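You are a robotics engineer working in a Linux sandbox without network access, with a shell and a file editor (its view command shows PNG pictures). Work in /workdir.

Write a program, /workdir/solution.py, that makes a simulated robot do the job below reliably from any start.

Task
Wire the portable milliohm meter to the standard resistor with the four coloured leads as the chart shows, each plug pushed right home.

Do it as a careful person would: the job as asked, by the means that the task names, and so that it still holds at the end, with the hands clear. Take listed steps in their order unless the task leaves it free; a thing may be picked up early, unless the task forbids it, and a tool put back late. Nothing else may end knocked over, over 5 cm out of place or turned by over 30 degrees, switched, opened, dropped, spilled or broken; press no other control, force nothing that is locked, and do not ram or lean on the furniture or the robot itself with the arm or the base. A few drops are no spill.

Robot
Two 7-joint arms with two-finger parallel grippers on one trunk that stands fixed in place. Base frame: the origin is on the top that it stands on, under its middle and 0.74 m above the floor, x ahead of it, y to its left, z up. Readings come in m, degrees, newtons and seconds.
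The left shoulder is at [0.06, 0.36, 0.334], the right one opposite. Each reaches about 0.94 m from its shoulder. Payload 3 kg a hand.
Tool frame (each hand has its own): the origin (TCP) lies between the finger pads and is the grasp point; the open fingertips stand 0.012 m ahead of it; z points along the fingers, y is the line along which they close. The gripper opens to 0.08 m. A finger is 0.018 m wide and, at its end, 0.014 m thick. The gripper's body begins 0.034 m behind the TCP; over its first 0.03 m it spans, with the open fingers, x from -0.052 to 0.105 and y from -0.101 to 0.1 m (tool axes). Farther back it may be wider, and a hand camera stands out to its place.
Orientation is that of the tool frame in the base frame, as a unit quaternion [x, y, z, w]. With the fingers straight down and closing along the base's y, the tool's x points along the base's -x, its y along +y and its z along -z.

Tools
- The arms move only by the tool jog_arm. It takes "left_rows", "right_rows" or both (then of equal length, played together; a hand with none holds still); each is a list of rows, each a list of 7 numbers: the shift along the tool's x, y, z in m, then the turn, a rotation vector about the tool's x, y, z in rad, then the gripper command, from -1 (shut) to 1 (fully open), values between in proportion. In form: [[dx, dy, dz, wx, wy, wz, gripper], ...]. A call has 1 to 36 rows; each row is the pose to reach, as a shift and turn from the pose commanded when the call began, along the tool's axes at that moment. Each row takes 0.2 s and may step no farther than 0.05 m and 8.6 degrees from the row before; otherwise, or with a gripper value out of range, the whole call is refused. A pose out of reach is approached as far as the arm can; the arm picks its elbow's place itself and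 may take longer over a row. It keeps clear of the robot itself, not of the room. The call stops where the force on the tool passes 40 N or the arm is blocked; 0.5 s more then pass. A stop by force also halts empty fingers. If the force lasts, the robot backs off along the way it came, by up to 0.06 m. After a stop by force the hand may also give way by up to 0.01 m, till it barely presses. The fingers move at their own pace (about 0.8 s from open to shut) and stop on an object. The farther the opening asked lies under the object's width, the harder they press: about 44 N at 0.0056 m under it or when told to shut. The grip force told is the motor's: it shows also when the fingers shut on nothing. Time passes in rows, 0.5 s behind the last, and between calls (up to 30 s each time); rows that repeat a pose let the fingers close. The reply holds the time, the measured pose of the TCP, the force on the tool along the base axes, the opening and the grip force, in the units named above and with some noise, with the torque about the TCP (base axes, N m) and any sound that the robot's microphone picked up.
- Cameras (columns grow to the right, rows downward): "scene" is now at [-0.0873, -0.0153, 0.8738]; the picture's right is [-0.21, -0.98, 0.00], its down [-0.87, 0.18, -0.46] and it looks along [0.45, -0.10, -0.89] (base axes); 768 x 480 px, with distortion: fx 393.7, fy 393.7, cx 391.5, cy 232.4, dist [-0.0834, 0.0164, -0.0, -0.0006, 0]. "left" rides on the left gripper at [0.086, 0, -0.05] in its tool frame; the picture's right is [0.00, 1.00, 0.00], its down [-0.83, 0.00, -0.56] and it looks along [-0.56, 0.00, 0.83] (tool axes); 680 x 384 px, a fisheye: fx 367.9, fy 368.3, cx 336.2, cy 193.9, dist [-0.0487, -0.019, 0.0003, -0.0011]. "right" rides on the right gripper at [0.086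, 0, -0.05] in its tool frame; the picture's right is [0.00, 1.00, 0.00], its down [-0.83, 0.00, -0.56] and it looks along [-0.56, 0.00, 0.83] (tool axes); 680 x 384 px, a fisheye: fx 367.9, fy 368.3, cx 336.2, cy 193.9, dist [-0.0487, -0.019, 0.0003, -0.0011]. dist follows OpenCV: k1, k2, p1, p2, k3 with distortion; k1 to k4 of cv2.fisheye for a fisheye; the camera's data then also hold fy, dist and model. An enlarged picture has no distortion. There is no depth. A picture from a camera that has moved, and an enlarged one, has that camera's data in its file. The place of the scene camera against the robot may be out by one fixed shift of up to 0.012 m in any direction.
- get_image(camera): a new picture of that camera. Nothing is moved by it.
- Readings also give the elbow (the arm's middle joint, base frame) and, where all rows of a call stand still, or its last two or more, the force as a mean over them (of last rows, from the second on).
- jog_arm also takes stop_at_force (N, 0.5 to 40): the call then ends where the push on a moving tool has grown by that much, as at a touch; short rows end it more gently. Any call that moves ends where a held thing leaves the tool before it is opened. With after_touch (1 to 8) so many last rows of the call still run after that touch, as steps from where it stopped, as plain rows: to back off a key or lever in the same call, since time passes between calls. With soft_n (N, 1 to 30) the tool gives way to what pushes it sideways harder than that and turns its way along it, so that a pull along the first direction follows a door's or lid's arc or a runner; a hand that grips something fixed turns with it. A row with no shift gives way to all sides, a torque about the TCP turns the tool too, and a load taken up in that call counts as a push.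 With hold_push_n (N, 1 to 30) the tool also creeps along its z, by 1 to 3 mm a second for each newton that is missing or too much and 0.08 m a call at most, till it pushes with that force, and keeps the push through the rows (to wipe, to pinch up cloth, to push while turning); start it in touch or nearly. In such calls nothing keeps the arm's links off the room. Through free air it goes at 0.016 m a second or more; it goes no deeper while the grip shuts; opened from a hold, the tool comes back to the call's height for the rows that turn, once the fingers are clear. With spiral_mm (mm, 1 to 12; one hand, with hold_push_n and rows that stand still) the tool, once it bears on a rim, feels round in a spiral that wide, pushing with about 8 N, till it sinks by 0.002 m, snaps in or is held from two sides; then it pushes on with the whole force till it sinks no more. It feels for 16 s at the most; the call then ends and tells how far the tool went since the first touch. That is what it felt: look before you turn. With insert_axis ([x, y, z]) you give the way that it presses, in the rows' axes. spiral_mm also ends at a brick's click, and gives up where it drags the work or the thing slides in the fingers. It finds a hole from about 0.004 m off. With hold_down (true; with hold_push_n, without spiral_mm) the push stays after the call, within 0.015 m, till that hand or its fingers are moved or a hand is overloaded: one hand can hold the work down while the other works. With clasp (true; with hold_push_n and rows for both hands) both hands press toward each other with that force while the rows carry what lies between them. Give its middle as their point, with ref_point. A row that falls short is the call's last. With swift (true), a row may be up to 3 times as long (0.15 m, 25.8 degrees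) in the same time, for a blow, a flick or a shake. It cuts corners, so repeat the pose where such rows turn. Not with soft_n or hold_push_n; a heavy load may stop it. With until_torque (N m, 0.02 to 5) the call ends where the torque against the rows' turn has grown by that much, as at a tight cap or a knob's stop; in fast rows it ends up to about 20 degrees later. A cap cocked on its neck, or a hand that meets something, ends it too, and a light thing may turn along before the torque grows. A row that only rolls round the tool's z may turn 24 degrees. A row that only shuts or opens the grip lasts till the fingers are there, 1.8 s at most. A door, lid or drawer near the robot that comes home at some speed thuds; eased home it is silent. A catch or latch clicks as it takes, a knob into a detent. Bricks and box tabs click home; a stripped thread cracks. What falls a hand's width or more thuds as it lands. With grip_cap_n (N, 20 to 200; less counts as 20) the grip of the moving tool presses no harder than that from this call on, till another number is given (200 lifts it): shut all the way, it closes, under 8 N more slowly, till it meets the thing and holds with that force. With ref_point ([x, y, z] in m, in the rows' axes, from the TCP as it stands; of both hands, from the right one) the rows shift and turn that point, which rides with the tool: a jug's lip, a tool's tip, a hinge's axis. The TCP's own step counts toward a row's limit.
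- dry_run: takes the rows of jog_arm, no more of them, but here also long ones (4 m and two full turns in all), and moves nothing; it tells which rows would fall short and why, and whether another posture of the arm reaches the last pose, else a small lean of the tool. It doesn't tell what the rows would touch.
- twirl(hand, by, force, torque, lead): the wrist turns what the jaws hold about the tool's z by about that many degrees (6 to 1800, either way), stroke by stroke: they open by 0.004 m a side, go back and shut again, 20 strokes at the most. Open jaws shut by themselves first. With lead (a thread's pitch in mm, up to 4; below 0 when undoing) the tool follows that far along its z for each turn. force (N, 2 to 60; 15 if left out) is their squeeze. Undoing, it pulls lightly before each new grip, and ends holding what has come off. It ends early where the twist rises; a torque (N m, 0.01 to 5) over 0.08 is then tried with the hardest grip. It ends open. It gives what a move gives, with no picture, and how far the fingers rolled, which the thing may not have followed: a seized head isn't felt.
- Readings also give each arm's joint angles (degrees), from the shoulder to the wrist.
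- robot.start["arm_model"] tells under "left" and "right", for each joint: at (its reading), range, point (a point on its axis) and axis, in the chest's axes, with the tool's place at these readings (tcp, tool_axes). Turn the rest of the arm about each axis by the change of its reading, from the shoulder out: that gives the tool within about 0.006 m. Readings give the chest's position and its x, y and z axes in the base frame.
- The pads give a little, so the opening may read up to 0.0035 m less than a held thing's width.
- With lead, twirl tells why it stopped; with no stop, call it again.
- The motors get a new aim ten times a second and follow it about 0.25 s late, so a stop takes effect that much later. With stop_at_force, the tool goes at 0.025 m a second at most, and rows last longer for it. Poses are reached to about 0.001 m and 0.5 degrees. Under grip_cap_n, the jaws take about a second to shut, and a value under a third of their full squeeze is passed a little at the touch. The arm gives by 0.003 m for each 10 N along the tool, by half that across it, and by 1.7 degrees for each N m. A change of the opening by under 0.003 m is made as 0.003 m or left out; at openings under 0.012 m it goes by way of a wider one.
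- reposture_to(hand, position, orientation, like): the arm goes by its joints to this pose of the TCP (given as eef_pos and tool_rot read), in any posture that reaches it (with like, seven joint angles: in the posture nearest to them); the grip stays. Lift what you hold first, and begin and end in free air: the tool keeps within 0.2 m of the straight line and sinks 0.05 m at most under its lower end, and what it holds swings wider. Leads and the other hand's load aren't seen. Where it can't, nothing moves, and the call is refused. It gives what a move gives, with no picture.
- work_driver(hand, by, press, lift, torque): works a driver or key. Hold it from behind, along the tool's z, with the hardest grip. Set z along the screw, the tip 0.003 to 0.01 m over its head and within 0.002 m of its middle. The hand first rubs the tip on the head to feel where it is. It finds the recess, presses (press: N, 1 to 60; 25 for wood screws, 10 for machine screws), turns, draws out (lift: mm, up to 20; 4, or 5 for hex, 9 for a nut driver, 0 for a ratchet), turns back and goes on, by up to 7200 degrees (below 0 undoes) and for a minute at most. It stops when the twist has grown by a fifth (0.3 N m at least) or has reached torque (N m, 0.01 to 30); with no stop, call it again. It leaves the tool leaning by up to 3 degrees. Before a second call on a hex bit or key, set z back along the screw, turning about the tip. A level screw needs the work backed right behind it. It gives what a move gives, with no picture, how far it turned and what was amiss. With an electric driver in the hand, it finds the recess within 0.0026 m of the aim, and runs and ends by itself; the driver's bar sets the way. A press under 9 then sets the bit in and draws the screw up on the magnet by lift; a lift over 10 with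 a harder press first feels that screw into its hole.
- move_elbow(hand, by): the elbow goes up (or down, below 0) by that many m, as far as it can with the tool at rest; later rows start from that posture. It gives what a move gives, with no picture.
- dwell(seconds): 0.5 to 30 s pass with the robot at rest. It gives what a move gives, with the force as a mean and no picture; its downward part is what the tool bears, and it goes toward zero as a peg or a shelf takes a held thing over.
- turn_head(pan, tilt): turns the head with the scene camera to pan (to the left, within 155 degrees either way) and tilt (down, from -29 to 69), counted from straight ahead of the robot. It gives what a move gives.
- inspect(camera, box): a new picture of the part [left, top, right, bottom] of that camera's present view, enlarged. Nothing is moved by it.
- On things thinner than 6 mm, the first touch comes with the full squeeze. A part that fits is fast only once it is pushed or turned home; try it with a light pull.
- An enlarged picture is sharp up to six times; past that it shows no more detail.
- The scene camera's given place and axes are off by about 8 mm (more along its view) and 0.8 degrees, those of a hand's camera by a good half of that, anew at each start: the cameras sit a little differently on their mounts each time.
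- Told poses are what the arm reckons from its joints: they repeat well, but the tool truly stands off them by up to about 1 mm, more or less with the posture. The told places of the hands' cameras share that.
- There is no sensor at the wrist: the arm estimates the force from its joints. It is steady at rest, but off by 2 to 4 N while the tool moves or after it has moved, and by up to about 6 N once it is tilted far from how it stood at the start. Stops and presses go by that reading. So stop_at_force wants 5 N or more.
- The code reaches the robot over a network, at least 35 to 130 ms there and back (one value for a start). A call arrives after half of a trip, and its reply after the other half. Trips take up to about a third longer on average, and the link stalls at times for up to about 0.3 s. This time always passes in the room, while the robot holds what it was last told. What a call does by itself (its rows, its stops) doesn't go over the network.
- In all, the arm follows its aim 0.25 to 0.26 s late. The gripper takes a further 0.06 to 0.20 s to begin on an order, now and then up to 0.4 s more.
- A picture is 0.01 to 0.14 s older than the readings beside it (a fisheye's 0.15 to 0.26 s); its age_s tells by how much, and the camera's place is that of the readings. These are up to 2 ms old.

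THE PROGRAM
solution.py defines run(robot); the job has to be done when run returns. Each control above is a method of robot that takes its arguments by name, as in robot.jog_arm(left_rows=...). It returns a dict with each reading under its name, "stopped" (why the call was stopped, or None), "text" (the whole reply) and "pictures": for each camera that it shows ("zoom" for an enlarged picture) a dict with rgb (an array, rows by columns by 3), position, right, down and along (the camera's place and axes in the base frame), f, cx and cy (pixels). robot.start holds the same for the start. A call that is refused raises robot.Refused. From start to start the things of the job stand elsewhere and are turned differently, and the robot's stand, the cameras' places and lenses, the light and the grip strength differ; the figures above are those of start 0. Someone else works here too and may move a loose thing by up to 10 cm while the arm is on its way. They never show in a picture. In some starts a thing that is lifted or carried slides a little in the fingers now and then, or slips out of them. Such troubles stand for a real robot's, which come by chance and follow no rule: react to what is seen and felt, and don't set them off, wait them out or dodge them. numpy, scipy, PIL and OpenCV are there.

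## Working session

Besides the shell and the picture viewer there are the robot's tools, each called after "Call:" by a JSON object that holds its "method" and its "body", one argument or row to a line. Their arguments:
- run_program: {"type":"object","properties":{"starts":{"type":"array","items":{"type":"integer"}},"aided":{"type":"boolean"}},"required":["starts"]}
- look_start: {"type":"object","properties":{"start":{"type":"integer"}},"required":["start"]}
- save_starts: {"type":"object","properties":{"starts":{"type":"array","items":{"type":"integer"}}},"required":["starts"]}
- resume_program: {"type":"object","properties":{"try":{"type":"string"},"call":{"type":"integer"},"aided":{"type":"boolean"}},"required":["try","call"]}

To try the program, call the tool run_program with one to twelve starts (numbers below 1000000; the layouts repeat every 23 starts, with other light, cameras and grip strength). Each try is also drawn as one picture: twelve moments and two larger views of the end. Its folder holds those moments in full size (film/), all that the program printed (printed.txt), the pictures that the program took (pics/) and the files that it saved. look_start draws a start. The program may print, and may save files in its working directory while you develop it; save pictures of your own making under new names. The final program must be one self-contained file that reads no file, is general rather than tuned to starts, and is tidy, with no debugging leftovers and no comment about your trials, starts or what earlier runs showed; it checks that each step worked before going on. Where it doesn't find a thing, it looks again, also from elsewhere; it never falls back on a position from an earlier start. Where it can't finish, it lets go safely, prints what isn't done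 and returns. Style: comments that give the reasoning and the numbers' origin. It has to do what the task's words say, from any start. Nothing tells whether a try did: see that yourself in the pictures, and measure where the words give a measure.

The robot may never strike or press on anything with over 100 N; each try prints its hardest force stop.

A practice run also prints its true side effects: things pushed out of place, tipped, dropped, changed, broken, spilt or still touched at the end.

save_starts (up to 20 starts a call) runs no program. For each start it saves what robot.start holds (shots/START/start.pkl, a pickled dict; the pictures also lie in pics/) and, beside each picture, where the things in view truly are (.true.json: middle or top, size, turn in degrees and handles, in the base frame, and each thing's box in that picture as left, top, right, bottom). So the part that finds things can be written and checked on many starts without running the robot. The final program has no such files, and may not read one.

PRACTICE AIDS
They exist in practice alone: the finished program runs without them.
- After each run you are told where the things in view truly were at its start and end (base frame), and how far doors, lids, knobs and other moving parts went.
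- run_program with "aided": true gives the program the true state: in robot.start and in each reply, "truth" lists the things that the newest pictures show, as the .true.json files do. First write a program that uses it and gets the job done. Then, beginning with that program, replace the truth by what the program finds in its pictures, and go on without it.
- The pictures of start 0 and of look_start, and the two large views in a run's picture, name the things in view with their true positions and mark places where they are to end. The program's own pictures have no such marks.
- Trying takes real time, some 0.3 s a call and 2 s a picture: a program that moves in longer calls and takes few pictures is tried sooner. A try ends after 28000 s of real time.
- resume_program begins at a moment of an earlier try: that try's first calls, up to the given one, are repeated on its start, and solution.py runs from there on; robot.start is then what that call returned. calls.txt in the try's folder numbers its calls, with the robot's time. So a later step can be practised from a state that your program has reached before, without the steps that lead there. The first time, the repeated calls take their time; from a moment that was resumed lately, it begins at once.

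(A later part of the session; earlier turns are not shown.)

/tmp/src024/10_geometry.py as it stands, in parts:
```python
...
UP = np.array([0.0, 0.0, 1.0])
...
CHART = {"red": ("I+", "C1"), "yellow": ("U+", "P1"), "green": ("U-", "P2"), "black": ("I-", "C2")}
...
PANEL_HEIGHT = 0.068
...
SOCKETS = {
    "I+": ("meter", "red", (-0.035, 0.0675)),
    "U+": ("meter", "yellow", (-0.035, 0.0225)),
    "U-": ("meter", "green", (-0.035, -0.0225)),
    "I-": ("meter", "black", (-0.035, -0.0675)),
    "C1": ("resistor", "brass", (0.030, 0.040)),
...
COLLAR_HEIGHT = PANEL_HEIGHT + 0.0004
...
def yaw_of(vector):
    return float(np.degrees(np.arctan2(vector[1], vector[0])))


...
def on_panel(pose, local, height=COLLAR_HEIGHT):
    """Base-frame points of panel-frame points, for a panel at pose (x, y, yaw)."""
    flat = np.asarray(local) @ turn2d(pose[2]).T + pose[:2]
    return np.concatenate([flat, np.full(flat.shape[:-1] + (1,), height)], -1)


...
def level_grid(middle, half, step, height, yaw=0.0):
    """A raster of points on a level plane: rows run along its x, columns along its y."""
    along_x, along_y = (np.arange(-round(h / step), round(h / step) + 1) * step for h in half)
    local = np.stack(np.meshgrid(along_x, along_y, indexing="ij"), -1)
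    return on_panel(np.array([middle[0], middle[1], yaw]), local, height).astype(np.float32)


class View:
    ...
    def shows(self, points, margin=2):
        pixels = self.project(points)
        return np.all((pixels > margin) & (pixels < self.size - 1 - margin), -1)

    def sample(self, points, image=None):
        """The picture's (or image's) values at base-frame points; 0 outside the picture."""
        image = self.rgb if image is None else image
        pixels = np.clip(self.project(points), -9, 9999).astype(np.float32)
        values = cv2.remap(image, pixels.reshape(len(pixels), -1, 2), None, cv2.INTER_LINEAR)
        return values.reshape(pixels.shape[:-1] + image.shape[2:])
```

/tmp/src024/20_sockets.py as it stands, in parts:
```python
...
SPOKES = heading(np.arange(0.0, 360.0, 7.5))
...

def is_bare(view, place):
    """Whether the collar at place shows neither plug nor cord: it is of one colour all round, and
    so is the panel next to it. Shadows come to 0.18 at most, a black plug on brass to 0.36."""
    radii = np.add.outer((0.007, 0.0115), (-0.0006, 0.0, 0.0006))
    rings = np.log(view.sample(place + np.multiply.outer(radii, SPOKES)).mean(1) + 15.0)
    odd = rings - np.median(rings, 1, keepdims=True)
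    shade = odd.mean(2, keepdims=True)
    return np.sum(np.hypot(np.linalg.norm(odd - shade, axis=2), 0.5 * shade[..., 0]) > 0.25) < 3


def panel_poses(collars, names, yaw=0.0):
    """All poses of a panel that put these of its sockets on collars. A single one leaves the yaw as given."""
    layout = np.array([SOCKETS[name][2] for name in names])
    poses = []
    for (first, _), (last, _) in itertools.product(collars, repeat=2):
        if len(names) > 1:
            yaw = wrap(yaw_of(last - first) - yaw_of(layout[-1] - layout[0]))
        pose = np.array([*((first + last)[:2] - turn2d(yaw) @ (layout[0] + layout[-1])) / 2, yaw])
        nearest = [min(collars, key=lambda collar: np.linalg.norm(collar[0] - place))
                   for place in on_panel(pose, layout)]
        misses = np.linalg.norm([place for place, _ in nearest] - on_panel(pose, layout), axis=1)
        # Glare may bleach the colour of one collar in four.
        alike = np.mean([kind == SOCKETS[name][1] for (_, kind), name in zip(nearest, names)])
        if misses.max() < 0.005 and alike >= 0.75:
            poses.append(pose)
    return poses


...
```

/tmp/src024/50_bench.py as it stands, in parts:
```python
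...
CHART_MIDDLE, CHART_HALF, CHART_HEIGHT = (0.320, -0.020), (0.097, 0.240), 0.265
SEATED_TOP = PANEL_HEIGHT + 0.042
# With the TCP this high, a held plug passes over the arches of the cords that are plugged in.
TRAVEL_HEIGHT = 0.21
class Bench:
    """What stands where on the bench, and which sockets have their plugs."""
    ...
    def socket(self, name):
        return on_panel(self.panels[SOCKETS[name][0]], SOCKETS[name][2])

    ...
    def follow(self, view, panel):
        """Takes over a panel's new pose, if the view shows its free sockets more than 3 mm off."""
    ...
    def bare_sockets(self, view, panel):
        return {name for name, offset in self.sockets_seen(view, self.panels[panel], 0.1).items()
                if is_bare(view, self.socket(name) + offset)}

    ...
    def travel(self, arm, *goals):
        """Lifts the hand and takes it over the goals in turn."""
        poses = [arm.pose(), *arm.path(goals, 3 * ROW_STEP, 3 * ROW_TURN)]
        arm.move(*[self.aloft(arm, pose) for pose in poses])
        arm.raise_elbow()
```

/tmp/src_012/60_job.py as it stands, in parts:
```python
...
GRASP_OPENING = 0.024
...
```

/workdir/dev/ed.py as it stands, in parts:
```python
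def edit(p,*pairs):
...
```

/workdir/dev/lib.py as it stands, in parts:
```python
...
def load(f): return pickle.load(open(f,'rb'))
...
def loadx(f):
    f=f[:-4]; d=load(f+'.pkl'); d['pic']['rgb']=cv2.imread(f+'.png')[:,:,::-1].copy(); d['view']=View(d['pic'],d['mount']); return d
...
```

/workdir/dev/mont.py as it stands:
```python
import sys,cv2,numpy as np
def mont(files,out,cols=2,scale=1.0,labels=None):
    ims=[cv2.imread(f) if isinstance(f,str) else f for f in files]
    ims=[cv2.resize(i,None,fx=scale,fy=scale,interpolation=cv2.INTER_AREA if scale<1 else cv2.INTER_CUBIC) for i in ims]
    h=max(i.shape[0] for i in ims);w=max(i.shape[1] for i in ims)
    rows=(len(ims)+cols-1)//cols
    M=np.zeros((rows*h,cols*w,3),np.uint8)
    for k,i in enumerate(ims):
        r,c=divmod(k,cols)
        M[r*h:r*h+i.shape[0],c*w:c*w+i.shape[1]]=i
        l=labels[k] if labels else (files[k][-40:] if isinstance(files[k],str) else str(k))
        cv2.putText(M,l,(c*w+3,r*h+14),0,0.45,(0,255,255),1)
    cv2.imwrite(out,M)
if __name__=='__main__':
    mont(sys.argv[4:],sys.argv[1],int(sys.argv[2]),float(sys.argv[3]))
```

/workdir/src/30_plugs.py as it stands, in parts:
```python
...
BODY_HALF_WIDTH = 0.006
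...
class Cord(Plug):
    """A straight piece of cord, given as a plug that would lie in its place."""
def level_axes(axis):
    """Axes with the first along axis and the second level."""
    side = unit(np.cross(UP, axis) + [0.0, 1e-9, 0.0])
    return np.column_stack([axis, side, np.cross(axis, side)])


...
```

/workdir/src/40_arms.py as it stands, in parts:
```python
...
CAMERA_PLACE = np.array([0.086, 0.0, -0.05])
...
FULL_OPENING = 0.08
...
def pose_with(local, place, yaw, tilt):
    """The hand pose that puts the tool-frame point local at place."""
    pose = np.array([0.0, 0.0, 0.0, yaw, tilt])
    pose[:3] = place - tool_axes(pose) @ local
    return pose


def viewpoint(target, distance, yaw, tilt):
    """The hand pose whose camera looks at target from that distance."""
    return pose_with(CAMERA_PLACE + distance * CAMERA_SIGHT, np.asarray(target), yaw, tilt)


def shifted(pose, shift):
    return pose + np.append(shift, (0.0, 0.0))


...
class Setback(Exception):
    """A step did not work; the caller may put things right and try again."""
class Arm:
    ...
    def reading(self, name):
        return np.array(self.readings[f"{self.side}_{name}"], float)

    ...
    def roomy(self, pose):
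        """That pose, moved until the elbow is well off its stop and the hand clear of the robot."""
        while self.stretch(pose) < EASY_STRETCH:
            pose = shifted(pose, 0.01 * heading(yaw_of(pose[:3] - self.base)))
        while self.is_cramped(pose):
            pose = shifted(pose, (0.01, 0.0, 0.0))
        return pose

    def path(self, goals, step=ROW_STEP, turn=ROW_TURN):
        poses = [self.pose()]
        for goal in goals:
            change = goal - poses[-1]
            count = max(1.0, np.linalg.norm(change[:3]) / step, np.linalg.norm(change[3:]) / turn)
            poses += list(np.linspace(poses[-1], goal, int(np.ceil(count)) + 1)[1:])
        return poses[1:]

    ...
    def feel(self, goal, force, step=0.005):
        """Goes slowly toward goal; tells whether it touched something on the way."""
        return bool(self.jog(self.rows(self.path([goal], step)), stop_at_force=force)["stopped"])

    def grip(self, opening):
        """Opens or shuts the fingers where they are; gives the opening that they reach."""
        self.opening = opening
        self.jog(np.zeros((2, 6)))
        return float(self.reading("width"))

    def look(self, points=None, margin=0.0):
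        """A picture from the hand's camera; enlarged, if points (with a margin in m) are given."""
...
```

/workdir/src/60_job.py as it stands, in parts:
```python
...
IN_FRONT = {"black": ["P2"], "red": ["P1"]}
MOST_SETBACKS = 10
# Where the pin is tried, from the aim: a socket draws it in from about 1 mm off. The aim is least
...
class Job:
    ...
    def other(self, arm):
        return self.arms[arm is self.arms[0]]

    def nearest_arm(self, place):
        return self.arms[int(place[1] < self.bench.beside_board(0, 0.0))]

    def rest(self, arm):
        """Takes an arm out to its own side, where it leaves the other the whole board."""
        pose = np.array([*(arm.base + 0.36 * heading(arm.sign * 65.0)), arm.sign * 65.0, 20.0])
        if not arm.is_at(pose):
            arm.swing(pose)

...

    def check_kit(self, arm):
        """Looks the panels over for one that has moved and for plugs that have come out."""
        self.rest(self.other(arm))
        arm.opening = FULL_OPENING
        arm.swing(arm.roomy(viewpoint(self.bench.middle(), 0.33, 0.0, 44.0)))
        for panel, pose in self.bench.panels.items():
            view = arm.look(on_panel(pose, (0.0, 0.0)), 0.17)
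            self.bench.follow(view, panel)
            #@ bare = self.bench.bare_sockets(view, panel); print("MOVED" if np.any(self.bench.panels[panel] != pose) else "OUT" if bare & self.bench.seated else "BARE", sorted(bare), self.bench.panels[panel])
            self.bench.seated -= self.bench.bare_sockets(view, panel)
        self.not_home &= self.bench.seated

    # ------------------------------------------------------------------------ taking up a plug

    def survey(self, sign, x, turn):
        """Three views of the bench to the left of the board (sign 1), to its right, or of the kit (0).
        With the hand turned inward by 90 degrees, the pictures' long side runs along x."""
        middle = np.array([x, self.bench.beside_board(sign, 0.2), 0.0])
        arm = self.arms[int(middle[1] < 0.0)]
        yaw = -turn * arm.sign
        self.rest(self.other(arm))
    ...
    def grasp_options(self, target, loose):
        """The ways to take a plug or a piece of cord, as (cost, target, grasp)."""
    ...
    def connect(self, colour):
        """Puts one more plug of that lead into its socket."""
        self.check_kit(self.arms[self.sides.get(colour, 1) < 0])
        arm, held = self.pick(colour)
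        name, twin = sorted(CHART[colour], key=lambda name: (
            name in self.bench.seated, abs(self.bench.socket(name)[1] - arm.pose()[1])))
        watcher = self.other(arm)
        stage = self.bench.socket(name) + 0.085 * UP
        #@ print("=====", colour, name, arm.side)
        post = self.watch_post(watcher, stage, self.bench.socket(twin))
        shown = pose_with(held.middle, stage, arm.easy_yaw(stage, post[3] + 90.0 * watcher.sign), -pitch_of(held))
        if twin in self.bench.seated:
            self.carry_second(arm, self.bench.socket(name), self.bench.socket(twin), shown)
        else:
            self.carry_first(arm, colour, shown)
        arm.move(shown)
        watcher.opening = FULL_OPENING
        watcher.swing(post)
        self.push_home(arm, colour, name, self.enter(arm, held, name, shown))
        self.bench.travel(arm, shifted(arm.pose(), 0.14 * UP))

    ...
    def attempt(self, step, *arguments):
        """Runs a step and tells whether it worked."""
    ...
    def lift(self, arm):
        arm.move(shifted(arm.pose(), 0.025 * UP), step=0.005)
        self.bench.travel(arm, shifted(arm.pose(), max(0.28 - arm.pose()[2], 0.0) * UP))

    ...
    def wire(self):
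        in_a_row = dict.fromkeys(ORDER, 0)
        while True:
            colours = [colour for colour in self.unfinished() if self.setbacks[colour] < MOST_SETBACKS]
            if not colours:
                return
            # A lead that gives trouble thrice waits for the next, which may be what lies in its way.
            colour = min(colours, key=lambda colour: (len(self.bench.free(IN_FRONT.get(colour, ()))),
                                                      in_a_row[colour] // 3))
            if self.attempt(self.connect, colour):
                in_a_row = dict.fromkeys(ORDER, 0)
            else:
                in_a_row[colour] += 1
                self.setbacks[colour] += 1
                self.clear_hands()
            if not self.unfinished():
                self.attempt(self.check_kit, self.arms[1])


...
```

View /tmp/m1.png

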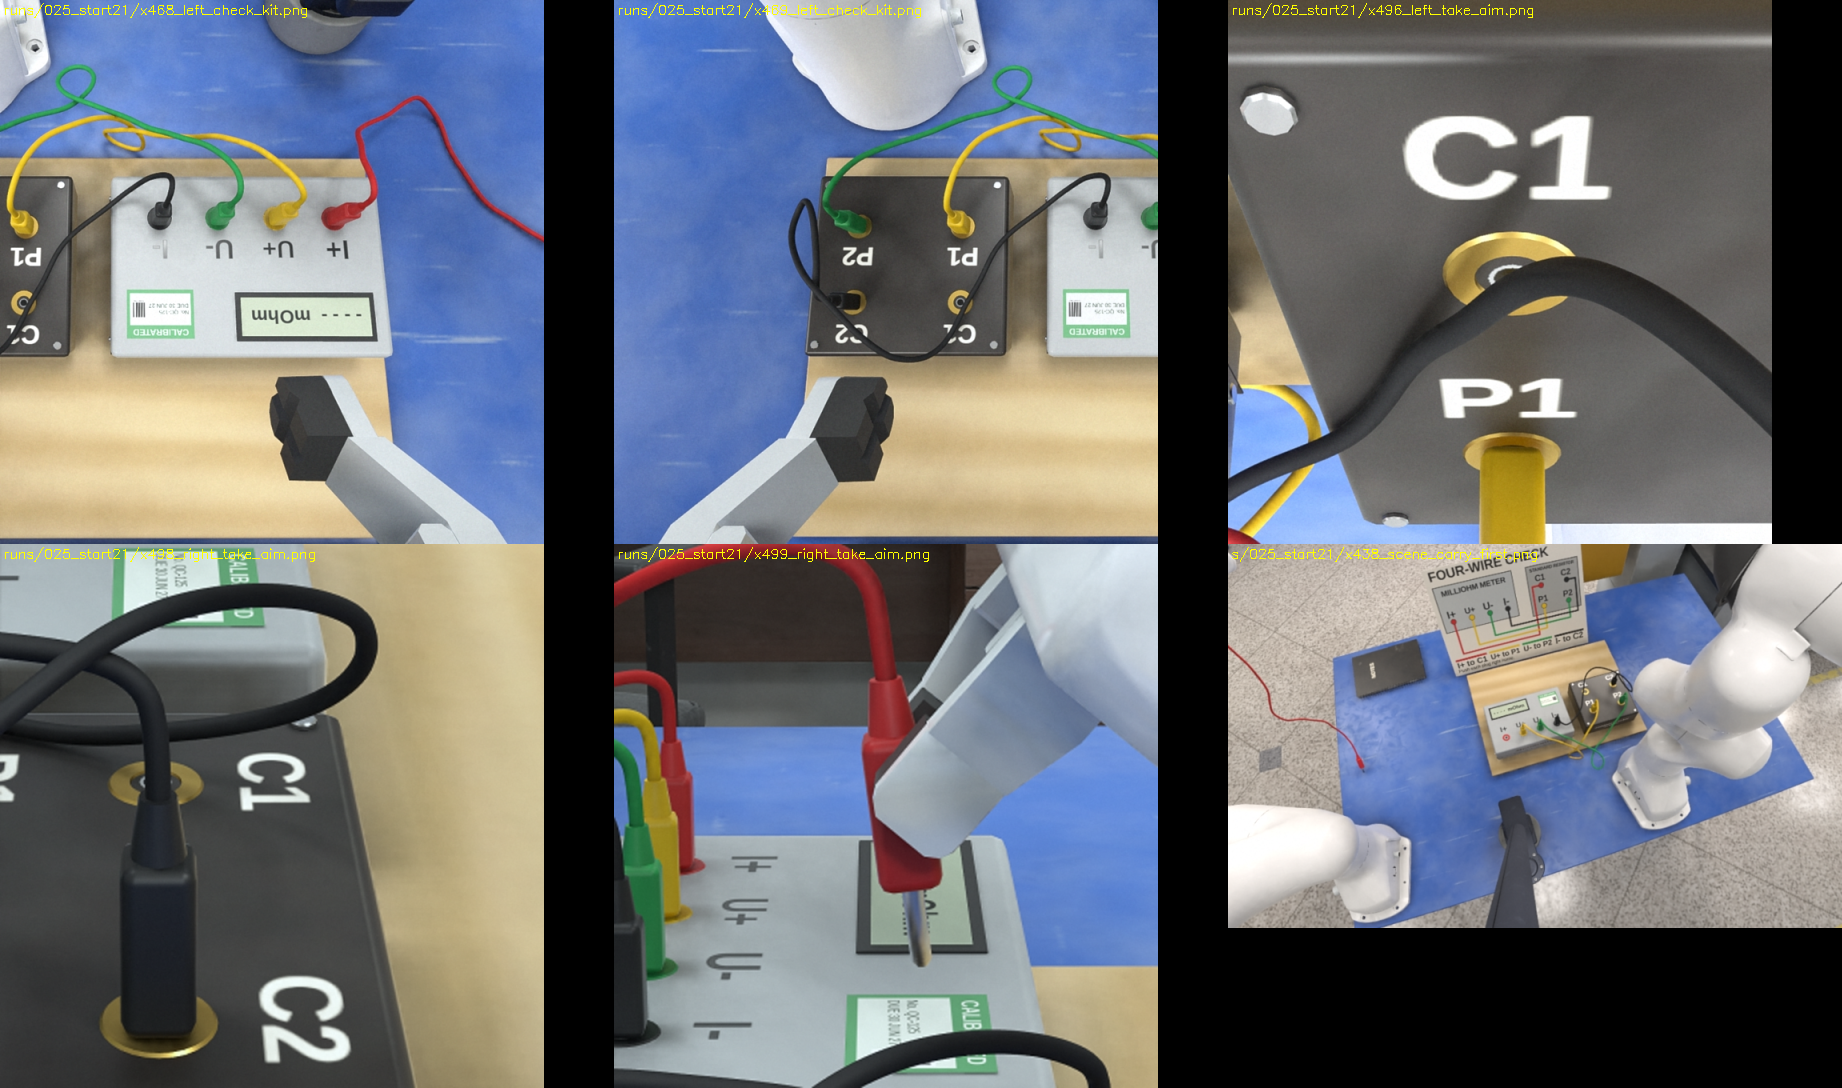

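```bash
cd /workdir && r=runs/025_start13; ls $r | grep -v pkl | grep "check_kit\|scene" | tr '\n' ' '; python3 dev/mont.py /tmp/m1.png 4 0.65 $r/x416_right_check_kit.png $r/x444_right_take_aim.png $r/x446_left_take_aim.png $r/x471_right_push_home.png $r/x489_left_check_kit.png $r/x521_left_take_aim.png $r/x523_right_take_aim.png $r/x598_left_push_home.png
```

```text
x051_left_check_kit.png x052_left_check_kit.png x077_scene_carry_first.png x108_left_check_kit.png x109_left_check_kit.png x156_left_check_kit.png x157_left_check_kit.png x210_left_check_kit.png x211_left_check_kit.png x245_scene_carry_first.png x278_right_check_kit.png x279_right_check_kit.png x358_right_check_kit.png x359_right_check_kit.png x383_scene_carry_first.png x416_right_check_kit.png x417_right_check_kit.png x489_left_check_kit.png x490_left_check_kit.png x514_scene_carry_first.png x613_left_check_kit.png x614_left_check_kit.png x667_right_check_kit.png x668_right_check_kit.png 
```

View /tmp/m1.png

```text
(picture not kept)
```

```bash
cd /workdir && fs=""; for d in runs/025_start* runs/024_start*; do fs="$fs $(ls $d/x*check_kit.png | sort -V | tail -1)"; done; python3 dev/mont.py /tmp/m1.png 6 0.46 $fs; cat dev/t31.py; cat dev/lib.py | head -60; tail -5 runs/025_start5/calls.txt; grep -n "^#41[0-7]" runs/025_start13/printed.txt | cut -c1-170;  grep -n "^#46[2-9]" runs/025_start21/printed.txt | cut -c1-170
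```

```text
import glob,sys
for p in sys.argv[1:]:
  for run in sorted(glob.glob(p)):
    b=[];out=[]
    for l in open(run+'/printed.txt'):
        if l.startswith(('BARE','MOVED','OUT')): b.append(l)
        if l.startswith('====='):
            n=l.split()[2]
            if len(b)>1 and "'%s'"%n not in b[-1]+b[-2]: out.append(n)
    print(run,out)
import glob,pickle,time,sys,os
for f in sorted(glob.glob('/workdir/src/[0-9]*.py')): exec(compile(open(f).read(),f,'exec'))
np.set_printoptions(precision=4,suppress=True,linewidth=200)
def load(f): return pickle.load(open(f,'rb'))
from mont import mont
def true_plugs(truth):
    out=[]
    for t in truth:
        if 'banana' in t['name']:
            a=heading(t['yaw']-90.0); out.append((t['name'].split()[0],np.array(t['centre'])-0.008*a,a,t))
    return out
def loadx(f):
    f=f[:-4]; d=load(f+'.pkl'); d['pic']['rgb']=cv2.imread(f+'.png')[:,:,::-1].copy(); d['view']=View(d['pic'],d['mount']); return d
def tplugs(truth, colour=None):
    out = []
    for t in truth or []:
        if 'banana' in t['name'] and (colour is None or t['name'].startswith(colour)):
            tl = np.radians(t['tilt']); a = heading(t['yaw'] - 90.0) * np.sin(tl) - UP * np.cos(tl)
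            p = Plug(t['name'].split()[0], np.array(t['centre']) - 0.008 * a, level_axes(a), 1.0); p.t = t; out.append(p)
    return out
887 1311.6 s reposture_to
888 1312.7 s dwell
889 1312.8 s inspect
890 1313.1 s inspect
891 1316.5 s reposture_to
544:#410 rest/jog_ t=602.0 w=1336 l 2  [0.3602, -0.0093, 0.2697] F [2.8, -1.1, -0.5] w 0.0799 q [-59, 43, 88, 153, 106, 48, 6] 
545:#411 rest/repo t=605.6 w=1339 l 0  [0.4018, 0.4722, 0.3342] F [1.7, -0.9, 1.0] w 0.0799 q [-20, -34, 2, 151, 1, 63, 58] 
546:#412 rest/repo t=607.8 w=1341 l 0  [0.2123, 0.6864, 0.3341] F [1.8, 0.9, 0.2] w 0.0799 q [-63, -20, -2, 137, -1, 83, 1] 
547:#413 check_kit/repo t=613.0 w=1346 r 0  [0.3362, -0.088, 0.2981] F [0.6, 0.0, -0.7] w 0.0221 q [45, -3, -12, 127, 22, 94, 27] 
548:#414 check_kit/jog_ t=614.5 w=1347 r 2  [0.3836, -0.0555, 0.2966] F [-1.3, -0.9, 0.5] w 0.0799 q [44, 7, -12, 115, 23, 96, 27] 
549:#415 check_kit/dwel t=615.5 w=1348 None
550:#416 check_kit/insp t=615.5 w=1350 x416_right_check_kit
553:#417 check_kit/insp t=615.5 w=1351 x417_right_check_kit
622:#462 connect/jog_ t=678.7 w=1697 l 5  [0.2622, -0.0327, 0.2684] F [-0.3, -3.4, -1.5] w 0.0222 q [47, -2, 6, 131, 26, 74, -140] 
623:#463 rest/jog_ t=679.7 w=1698 r 2  [0.3354, -0.2104, 0.2697] F [1.4, -2.5, -3.3] w 0.0795 q [-36, 8, 27, 148, 56, 109, 23] 
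624:#464 rest/repo t=682.5 w=1701 r 0  [0.213, -0.6853, 0.3341] F [1.8, -1.4, -1.2] w 0.0795 q [-63, -20, -2, 137, 0, 83, 0] 
625:#465 check_kit/repo t=687.5 w=1706 l 0  [0.2147, -0.0419, 0.2974] F [-0.3, -3.3, 0.1] w 0.0222 q [77, -3, -23, 129, 33, 84, 42] 
626:#466 check_kit/jog_ t=689.0 w=1709 l 5  [0.3343, -0.2047, 0.2971] F [-1.4, -1.3, -1.6] w 0.08 q [71, 35, -24, 79, 45, 102, 43] 
627:#467 check_kit/dwel t=690.1 w=1710 None
628:#468 check_kit/insp t=690.1 w=1711 x468_left_check_kit
631:#469 check_kit/insp t=690.1 w=1712 x469_left_check_kit
```

View /tmp/m1.png

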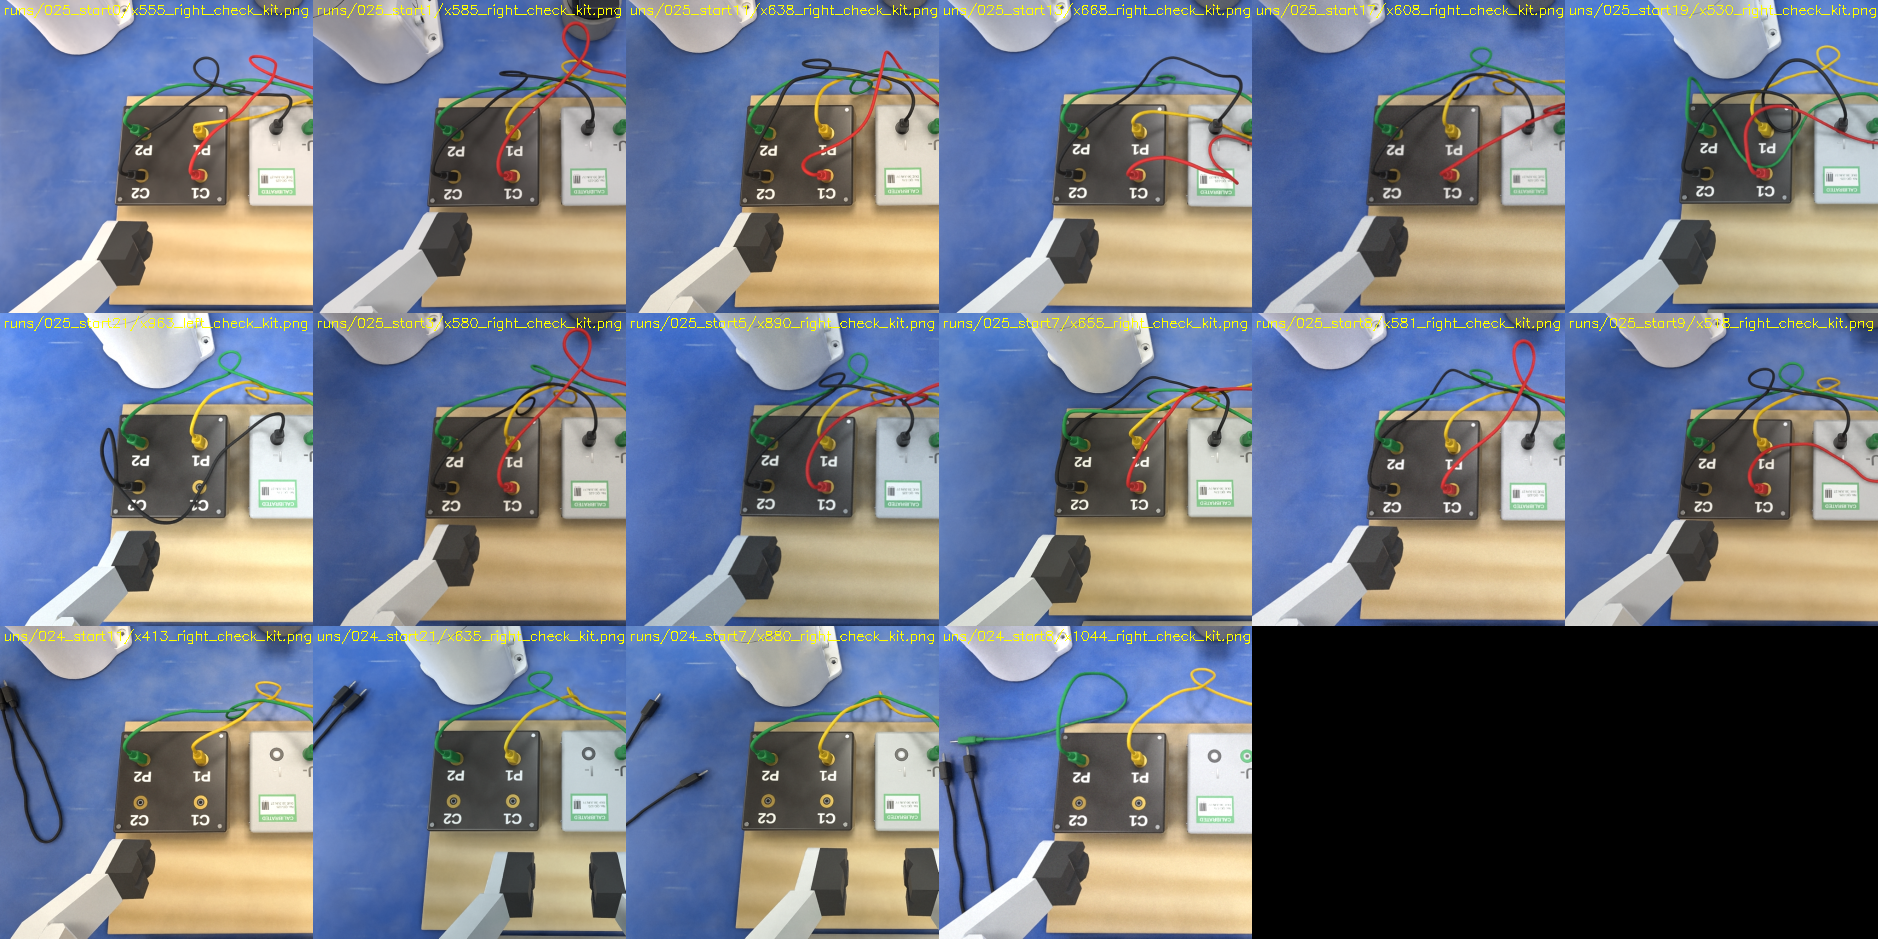

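```bash
cd /workdir && cp -r src /tmp/src025 && cd dev && cat > /tmp/e1.py <<'EOF'
from ed import edit
edit('20_sockets.py', (('def is_bare(view, place):', 'def panel_poses'), '''def covered_spots(view, place):
    """The points on and round the collar near place that show a plug or a cord. A bare collar is of one
    colour all round, and so is the panel next to it; shadows come to 0.18 at most, black on brass to 0.36."""
    rings = np.multiply.outer(np.add.outer((0.007, 0.0115), (-0.0006, 0.0, 0.0006)), SPOKES)
    middles = level_grid(place, (0.003, 0.003), 0.0006, COLLAR_HEIGHT).reshape(-1, 3)
    colours = np.log(view.sample(middles[:, None, None, None] + rings).mean(2) + 15.0)
    change = colours - np.median(colours, 2, keepdims=True)
    shade = change.mean(3, keepdims=True)
    oddness = np.hypot(np.linalg.norm(change - shade, axis=3), 0.5 * shade[..., 0])
    best = np.minimum(oddness, 0.25).sum((1, 2)).argmin()
    return (middles[best] + rings[:, 1])[oddness[best] > 0.25]


def is_bare(view, place):
    return len(covered_spots(view, place)) < 3


'''))
edit('50_bench.py', ('SEATED_TOP = PANEL_HEIGHT + 0.042\n', '''# A seated plug stands 41 mm high, and its cord wants 15 mm more to bend in.
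SEATED_TOP = PANEL_HEIGHT + 0.056
'''))
edit('60_job.py', (('    def check_kit(self, arm):', '    # ------------------------------------------------------------------------ taking up'), '''    def look_over(self, arm, name):
        """Looks a panel over, for whether it has moved and whether plugs have come out. The camera is
        straight above that socket, so any cord that runs over it shows on its collar."""
        panel = SOCKETS[name][0]
        pose = arm.roomy(pose_with(CAMERA_PLACE, self.bench.socket(name) + 0.32 * UP, 0.0, 48.0))
        self.rest(self.other(arm))
        arm.opening = FULL_OPENING
        (arm.move if np.allclose(arm.pose()[3:], pose[3:], atol=2.0) else arm.swing)(pose)
        view = arm.look(on_panel(self.bench.panels[panel], (0.0, 0.0)), 0.17)
        #@ before = self.bench.panels[panel]
        self.bench.follow(view, panel)
        #@ bare = self.bench.bare_sockets(view, panel); print("MOVED" if np.any(self.bench.panels[panel] != before) else "OUT" if bare & self.bench.seated else "BARE", sorted(bare), self.bench.panels[panel])
        self.bench.seated -= self.bench.bare_sockets(view, panel)
        self.not_home &= self.bench.seated
        return view

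    def clear_sockets(self, colour):
        """Checks both panels, and moves aside any cord that a plug of that lead would pinch."""
        arm = self.nearest_arm(np.mean([self.bench.socket(name) for name in CHART[colour]], 0))
        for name in CHART[colour]:
            for outward in (1, -1, 1, -1):
                spots = covered_spots(self.look_over(arm, name), self.bench.socket(name))
                if name in self.bench.seated or len(spots) < 3:
                    break
                middle = spots.mean(0)
                axes = level_axes(np.linalg.svd(spots - middle)[2][0])
                from_panel = middle - on_panel(self.bench.panels[SOCKETS[name][0]], (0.0, 0.0))
                #@ print("ACROSS", name, len(spots), ((middle - self.bench.socket(name)) * 1000).round(), round(yaw_of(axes[:, 0])), outward)
                self.shift_cord(Cord("stray", middle + BODY_HALF_WIDTH * UP, axes),
                                outward * np.sign(axes[:, 1] @ (from_panel * (3, 1, 0))) * axes[:, 1])

    def shift_cord(self, cord, way):
        """Takes a cord that lies on a panel or hangs over it, and lifts it 7 cm aside over the plugs."""
        options = self.grasp_options(cord, ())
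        if not options:
            raise Setback("a cord lies across a socket, out of the fingers' reach")
        grasp = min(options, key=lambda option: option[0])[2]
        arm, pose = grasp.arm, grasp.pose(cord)
        #@ print("SHIFT", arm.side, grasp.turn, grasp.tilt, pose, way)
        self.rest(self.other(arm))
        arm.opening = grasp.opening
        self.bench.travel(arm, pose)
        arm.feel(shifted(pose, 0.015 * UP), 8.0, 0.02) or arm.feel(pose, 6.0, 0.002)
        arm.grip(0.0)
        #@ arm.look()
        pose = shifted(pose, (SEATED_TOP - PANEL_HEIGHT) * UP)
        arm.feel(pose, 6.0, 0.02) or arm.feel(shifted(pose, 0.07 * way), 6.0, 0.02)
        #@ arm.look(); arm.robot.inspect(camera="scene", box=[330, 120, 630, 330])
        arm.grip(2 * GRASP_OPENING)
        self.lift(arm)

'''),
('        self.check_kit(self.arms[self.sides.get(colour, 1) < 0])\n', '        self.clear_sockets(colour)\n'),
('                self.attempt(self.check_kit, self.arms[1])', '                self.attempt(self.clear_sockets, colour)'))
EOF
PYTHONPATH=. python3 /tmp/e1.py && cd .. && cat > dev/mkres.py <<'EOF'
"""usage: mkres.py out.py body.py pkl...   builds a resume stub; the state is chosen by the robot's time"""
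import sys,pickle,numpy as np
st=[]
for f in sys.argv[3:]:
    d=pickle.load(open(f,'rb')); b=d['bench']
    st.append((d['state']['t'],{k:v.tolist() for k,v in d['mounts'].items()},{k:np.array(v).tolist() for k,v in b['panels'].items()},sorted(b['seated'])))
open(sys.argv[1],'w').write('''
STATES = %r
def resumed(robot):
    robot.start['arm_model']={'left':{'point':[[0.06,0.36,0]]},'right':{'point':[[0.06,-0.36,0]]}}
    robot.start['pictures']={h: robot.get_image(camera=h)['pictures'][h] for h in ('left','right')}
    t, mounts, panels, seated = min(STATES, key=lambda s: abs(s[0]-robot.start['t']))
    job = Job(robot)
    job.bench = Bench({k: np.array(v) for k, v in panels.items()}); job.bench.seated = set(seated)
    for arm in job.arms:
        arm.mount = np.array(mounts[arm.side]); arm.opening = 0.0 if arm.reading('width') < 0.015 else float(min(arm.reading('width'), 0.08))
    job.sides = dict(red=1, yellow=1, green=-1, black=-1)
    return job
''' % (st,) + open(sys.argv[2]).read())
EOF
cat > /tmp/body.py <<'EOF'
def run(robot):
    job = resumed(robot)
    if len(job.bench.seated) == 8:
        left, right = job.arms
        robot.inspect(camera="scene", box=[430, 200, 630, 350])
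        t = np.array([0.13, -0.30, 0.08])
        for pose in (viewpoint(t, 0.3, 60.0, 75.0), viewpoint(t, 0.3, 30.0, 60.0)):
            job.attempt(left.swing, left.roomy(pose)); left.look(t, 0.12)
        job.rest(left)
        return
    job.wire()
    for arm in job.arms:
        job.attempt(job.rest, arm)
EOF
python3 dev/mkres.py /tmp/x.py /tmp/body.py runs/025_start13/x416_right_check_kit.pkl runs/025_start21/x468_left_check_kit.pkl runs/025_start5/x890_right_check_kit.pkl; sed -i 's/^MOST_SETBACKS = 10/MOST_SETBACKS = 10/' src/60_job.py; echo "MOST_SETBACKS = 2" >> /tmp/x.py; bash dev/mk.sh /tmp/x.py
cat > dev/t32.py <<'EOF'
from lib import *
import collections
for run in sorted(glob.glob(sys.argv[1])):
    out=[]
    for f in sorted(glob.glob(run+'/x*_%s.pkl'%sys.argv[2]),key=lambda f:int(os.path.basename(f)[1:].split('_')[0])):
        d=loadx(f); b=Bench(d['bench']['panels']); b.seated=d['bench']['seated']
        for n in SOCKETS:
            s=b.socket(n)
            if d['view'].shows(s,40):
                k=len(covered_spots(d['view'],s))
                if (n in b.seated and k<6) or (n not in b.seated and k>0): out.append('%s:%s%s%d'%(os.path.basename(f)[1:4],n,'S' if n in b.seated else ' ',k))
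    print(run,out[:24])
EOF
cd dev && time python3 t32.py '../runs/025*' check_kit
```

```text
1607 solution.py
../runs/025_start0 []
../runs/025_start1 []
../runs/025_start11 []
../runs/025_start13 ['210:I- 12', '211:I- 12', '278:I- 12', '279:I- 12', '358:I- 12', '359:I- 12', '416:I- 12', '417:I- 12']
../runs/025_start17 []
../runs/025_start19 ['286:C1 12', '342:C1 12', '420:C1 12', '476:C1 11']
../runs/025_start21 ['413:I-S5', '414:I-S5', '414:C1 16', '468:I-S5', '469:I-S5', '469:C1 16', '523:C1 16', '577:I-S5', '578:I-S5', '578:C1 15', '632:I-S5', '633:I-S5', '633:C1 17', '687:I-S5', '688:I-S5', '688:C1 14', '743:C1 13', '798:I-S5', '798:C1 12', '852:I-S5', '853:I-S5', '853:C1 12', '908:I-S5', '908:C1 12']
../runs/025_start3 []
../runs/025_start5 ['810:I-S4', '811:I-S4']
../runs/025_start7 []
../runs/025_start8 []
../runs/025_start9 []
real	0m6.951s
user	0m6.736s
sys	0m0.227s
```

Call:
{"method": "resume_program", "body": {
  "try": "025_start13",
  "call": 412,
  "aided": true
}}

```text
start 13: the program ran to its end; ended at 1129 s after 386 calls; force stops 2, the hardest at 47 N; side effects: kelvin meter tipped; kelvin meter on the floor; kelvin red lead a on the floor; kelvin red lead b on the floor; kelvin resistor was pushed out of place; picture: runs/026_start13/film.png
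truly, at the start (base frame, m): yellow test lead middle [0.324, 0.391, 0.003]; yellow banana plug middle [0.186, 0.436, 0.006], turned -117.0 degrees; yellow banana plug middle [0.168, 0.401, 0.006], turned -117.0 degrees; red test lead middle [0.45, 0.352, 0.003]; red banana plug middle [0.315, 0.364, 0.006], turned -112.0 degrees; red banana plug middle [0.3, 0.326, 0.006], turned -112.0 degrees; black test lead middle [0.492, -0.541, 0.003]; black banana plug middle [0.372, -0.436, 0.006], turned -125.0 degrees; black banana plug middle [0.357, -0.474, 0.006], turned -120.0 degrees; green test lead middle [0.463, -0.564, 0.004]; green banana plug middle [0.315, -0.516, 0.006], turned -102.0 degrees; green banana plug middle [0.309, -0.555, 0.006], turned -102.0 degrees; wiring chart middle [0.642, 0.058, 0.133], turned -89.0 degrees; notebook middle [0.635, 0.405, 0.007], turned 2.0 degrees; standard resistor middle [0.317, -0.16, 0.04], turned -90.0 degrees; portable milliohm meter middle [0.317, 0.05, 0.04], turned -90.0 degrees
truly, at the end (base frame, m): yellow test lead middle [0.417, 0.59, -0.096]; yellow banana plug middle [0.451, 0.546, 0.065], turned 105.0 degrees; black test lead middle [0.225, 0.382, 0.026]; black banana plug middle [0.378, 0.481, 0.063], turned 8.0 degrees; black banana plug middle [0.054, 0.2, 0.006], turned -20.0 degrees; green test lead middle [0.396, 0.582, -0.099]; green banana plug middle [0.372, 0.538, 0.063], turned 7.0 degrees; standard resistor middle [0.414, 0.514, 0.028], turned -174.0 degrees
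```

Call:
{"method": "resume_program", "body": {
  "try": "025_start21",
  "call": 464,
  "aided": true
}}

```text
start 21: the program ran to its end; ended at 923 s after 158 calls; force stops 0; side effects: none; picture: runs/027_start21/film.png
truly, at the start (base frame, m): yellow test lead middle [0.251, 0.188, 0.003]; yellow banana plug middle [0.106, 0.241, 0.006], turned -103.0 degrees; yellow banana plug middle [0.097, 0.202, 0.006], turned -103.0 degrees; red test lead middle [0.328, 0.291, 0.003]; red banana plug middle [0.184, 0.234, 0.007], turned -61.0 degrees; red banana plug middle [0.202, 0.199, 0.006], turned -61.0 degrees; black test lead middle [0.346, -0.614, 0.003]; black banana plug middle [0.204, -0.547, 0.006], turned -104.0 degrees; black banana plug middle [0.195, -0.588, 0.006], turned -106.0 degrees; green test lead middle [0.219, -0.59, 0.003]; green banana plug middle [0.068, -0.629, 0.006], turned -68.0 degrees; green banana plug middle [0.084, -0.666, 0.006], turned -68.0 degrees; wiring chart middle [0.589, -0.15, 0.133], turned -90.0 degrees; portable milliohm meter middle [0.267, -0.1, 0.04], turned -90.0 degrees; four-wire kit board middle [0.322, -0.19, 0.006], turned -90.0 degrees; notebook middle [0.585, 0.255, 0.007], turned 2.0 degrees
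truly, at the end (base frame, m): yellow test lead middle [0.179, -0.185, 0.084]; yellow banana plug middle [0.239, -0.27, 0.075], turned -94.0 degrees; yellow banana plug middle [0.232, -0.078, 0.075], turned 98.0 degrees; red test lead middle [0.235, -0.143, 0.121]; red banana plug middle [0.297, -0.27, 0.075], turned 180.0 degrees; red banana plug middle [0.232, -0.033, 0.075], turned 91.0 degrees; black test lead middle [0.277, -0.276, 0.107]; black banana plug middle [0.297, -0.35, 0.075], turned 90.0 degrees; black banana plug middle [0.232, -0.168, 0.075], turned 92.0 degrees; green test lead middle [0.167, -0.235, 0.091]; green banana plug middle [0.232, -0.123, 0.075], turned 4.0 degrees; green banana plug middle [0.239, -0.35, 0.075], turned 86.0 degrees
truly, parts that move: tumble drum turns from 0 (shut) to 360 (open) degrees: 0 at the start, 0 to 0 on the way, 0 at the end
```

Call:
{"method": "resume_program", "body": {
  "try": "025_start5",
  "call": 891,
  "aided": true
}}

```text
start 5: the program ran to its end; ended at 1345 s after 16 calls; force stops 0; side effects: kelvin black lead is still touched; picture: runs/028_start5/film.png
truly, at the start (base frame, m): yellow test lead middle [0.235, 0.277, 0.003]; yellow banana plug middle [0.093, 0.215, 0.006], turned -59.0 degrees; yellow banana plug middle [0.114, 0.18, 0.006], turned -59.0 degrees; red test lead middle [0.41, 0.195, 0.003]; red banana plug middle [0.28, 0.254, 0.006], turned -84.0 degrees; red banana plug middle [0.284, 0.214, 0.006], turned -84.0 degrees; black test lead middle [0.331, -0.59, 0.003]; black banana plug middle [0.178, -0.561, 0.006], turned -93.0 degrees; black banana plug middle [0.176, -0.601, 0.006], turned -93.0 degrees; green test lead middle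 [0.41, -0.679, 0.003]; green banana plug middle [0.262, -0.634, 0.006], turned -99.0 degrees; green banana plug middle [0.255, -0.673, 0.006], turned -99.0 degrees; wiring chart middle [0.591, -0.157, 0.133], turned -89.0 degrees; standard resistor middle [0.267, -0.31, 0.04], turned -90.0 degrees; four-wire kit board middle [0.322, -0.19, 0.006], turned -90.0 degrees; portable milliohm meter middle [0.267, -0.1, 0.04], turned -90.0 degrees
truly, at the end (base frame, m): yellow test lead middle [0.181, -0.187, 0.083]; yellow banana plug middle [0.24, -0.27, 0.075], turned -103.0 degrees; yellow banana plug middle [0.232, -0.078, 0.075], turned 113.0 degrees; red test lead middle [0.21, 0.09, 0.049]; red banana plug middle [0.335, 0.222, 0.007], turned -69.0 degrees; red banana plug middle [0.232, -0.033, 0.075], turned 87.0 degrees; black test lead middle [0.194, -0.26, 0.1]; black banana plug middle [0.233, -0.168, 0.075], turned 10.0 degrees; black banana plug middle [0.298, -0.35, 0.075], turned 75.0 degrees; green test lead middle [0.169, -0.23, 0.089]; green banana plug middle [0.232, -0.123, 0.075], turned -79.0 degrees; green banana plug middle [0.24, -0.35, 0.075], turned 71.0 degrees
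truly, parts that move: tumble drum turns from 0 (shut) to 360 (open) degrees: 0 at the start, 0 to 0 on the way, 0 at the end
```

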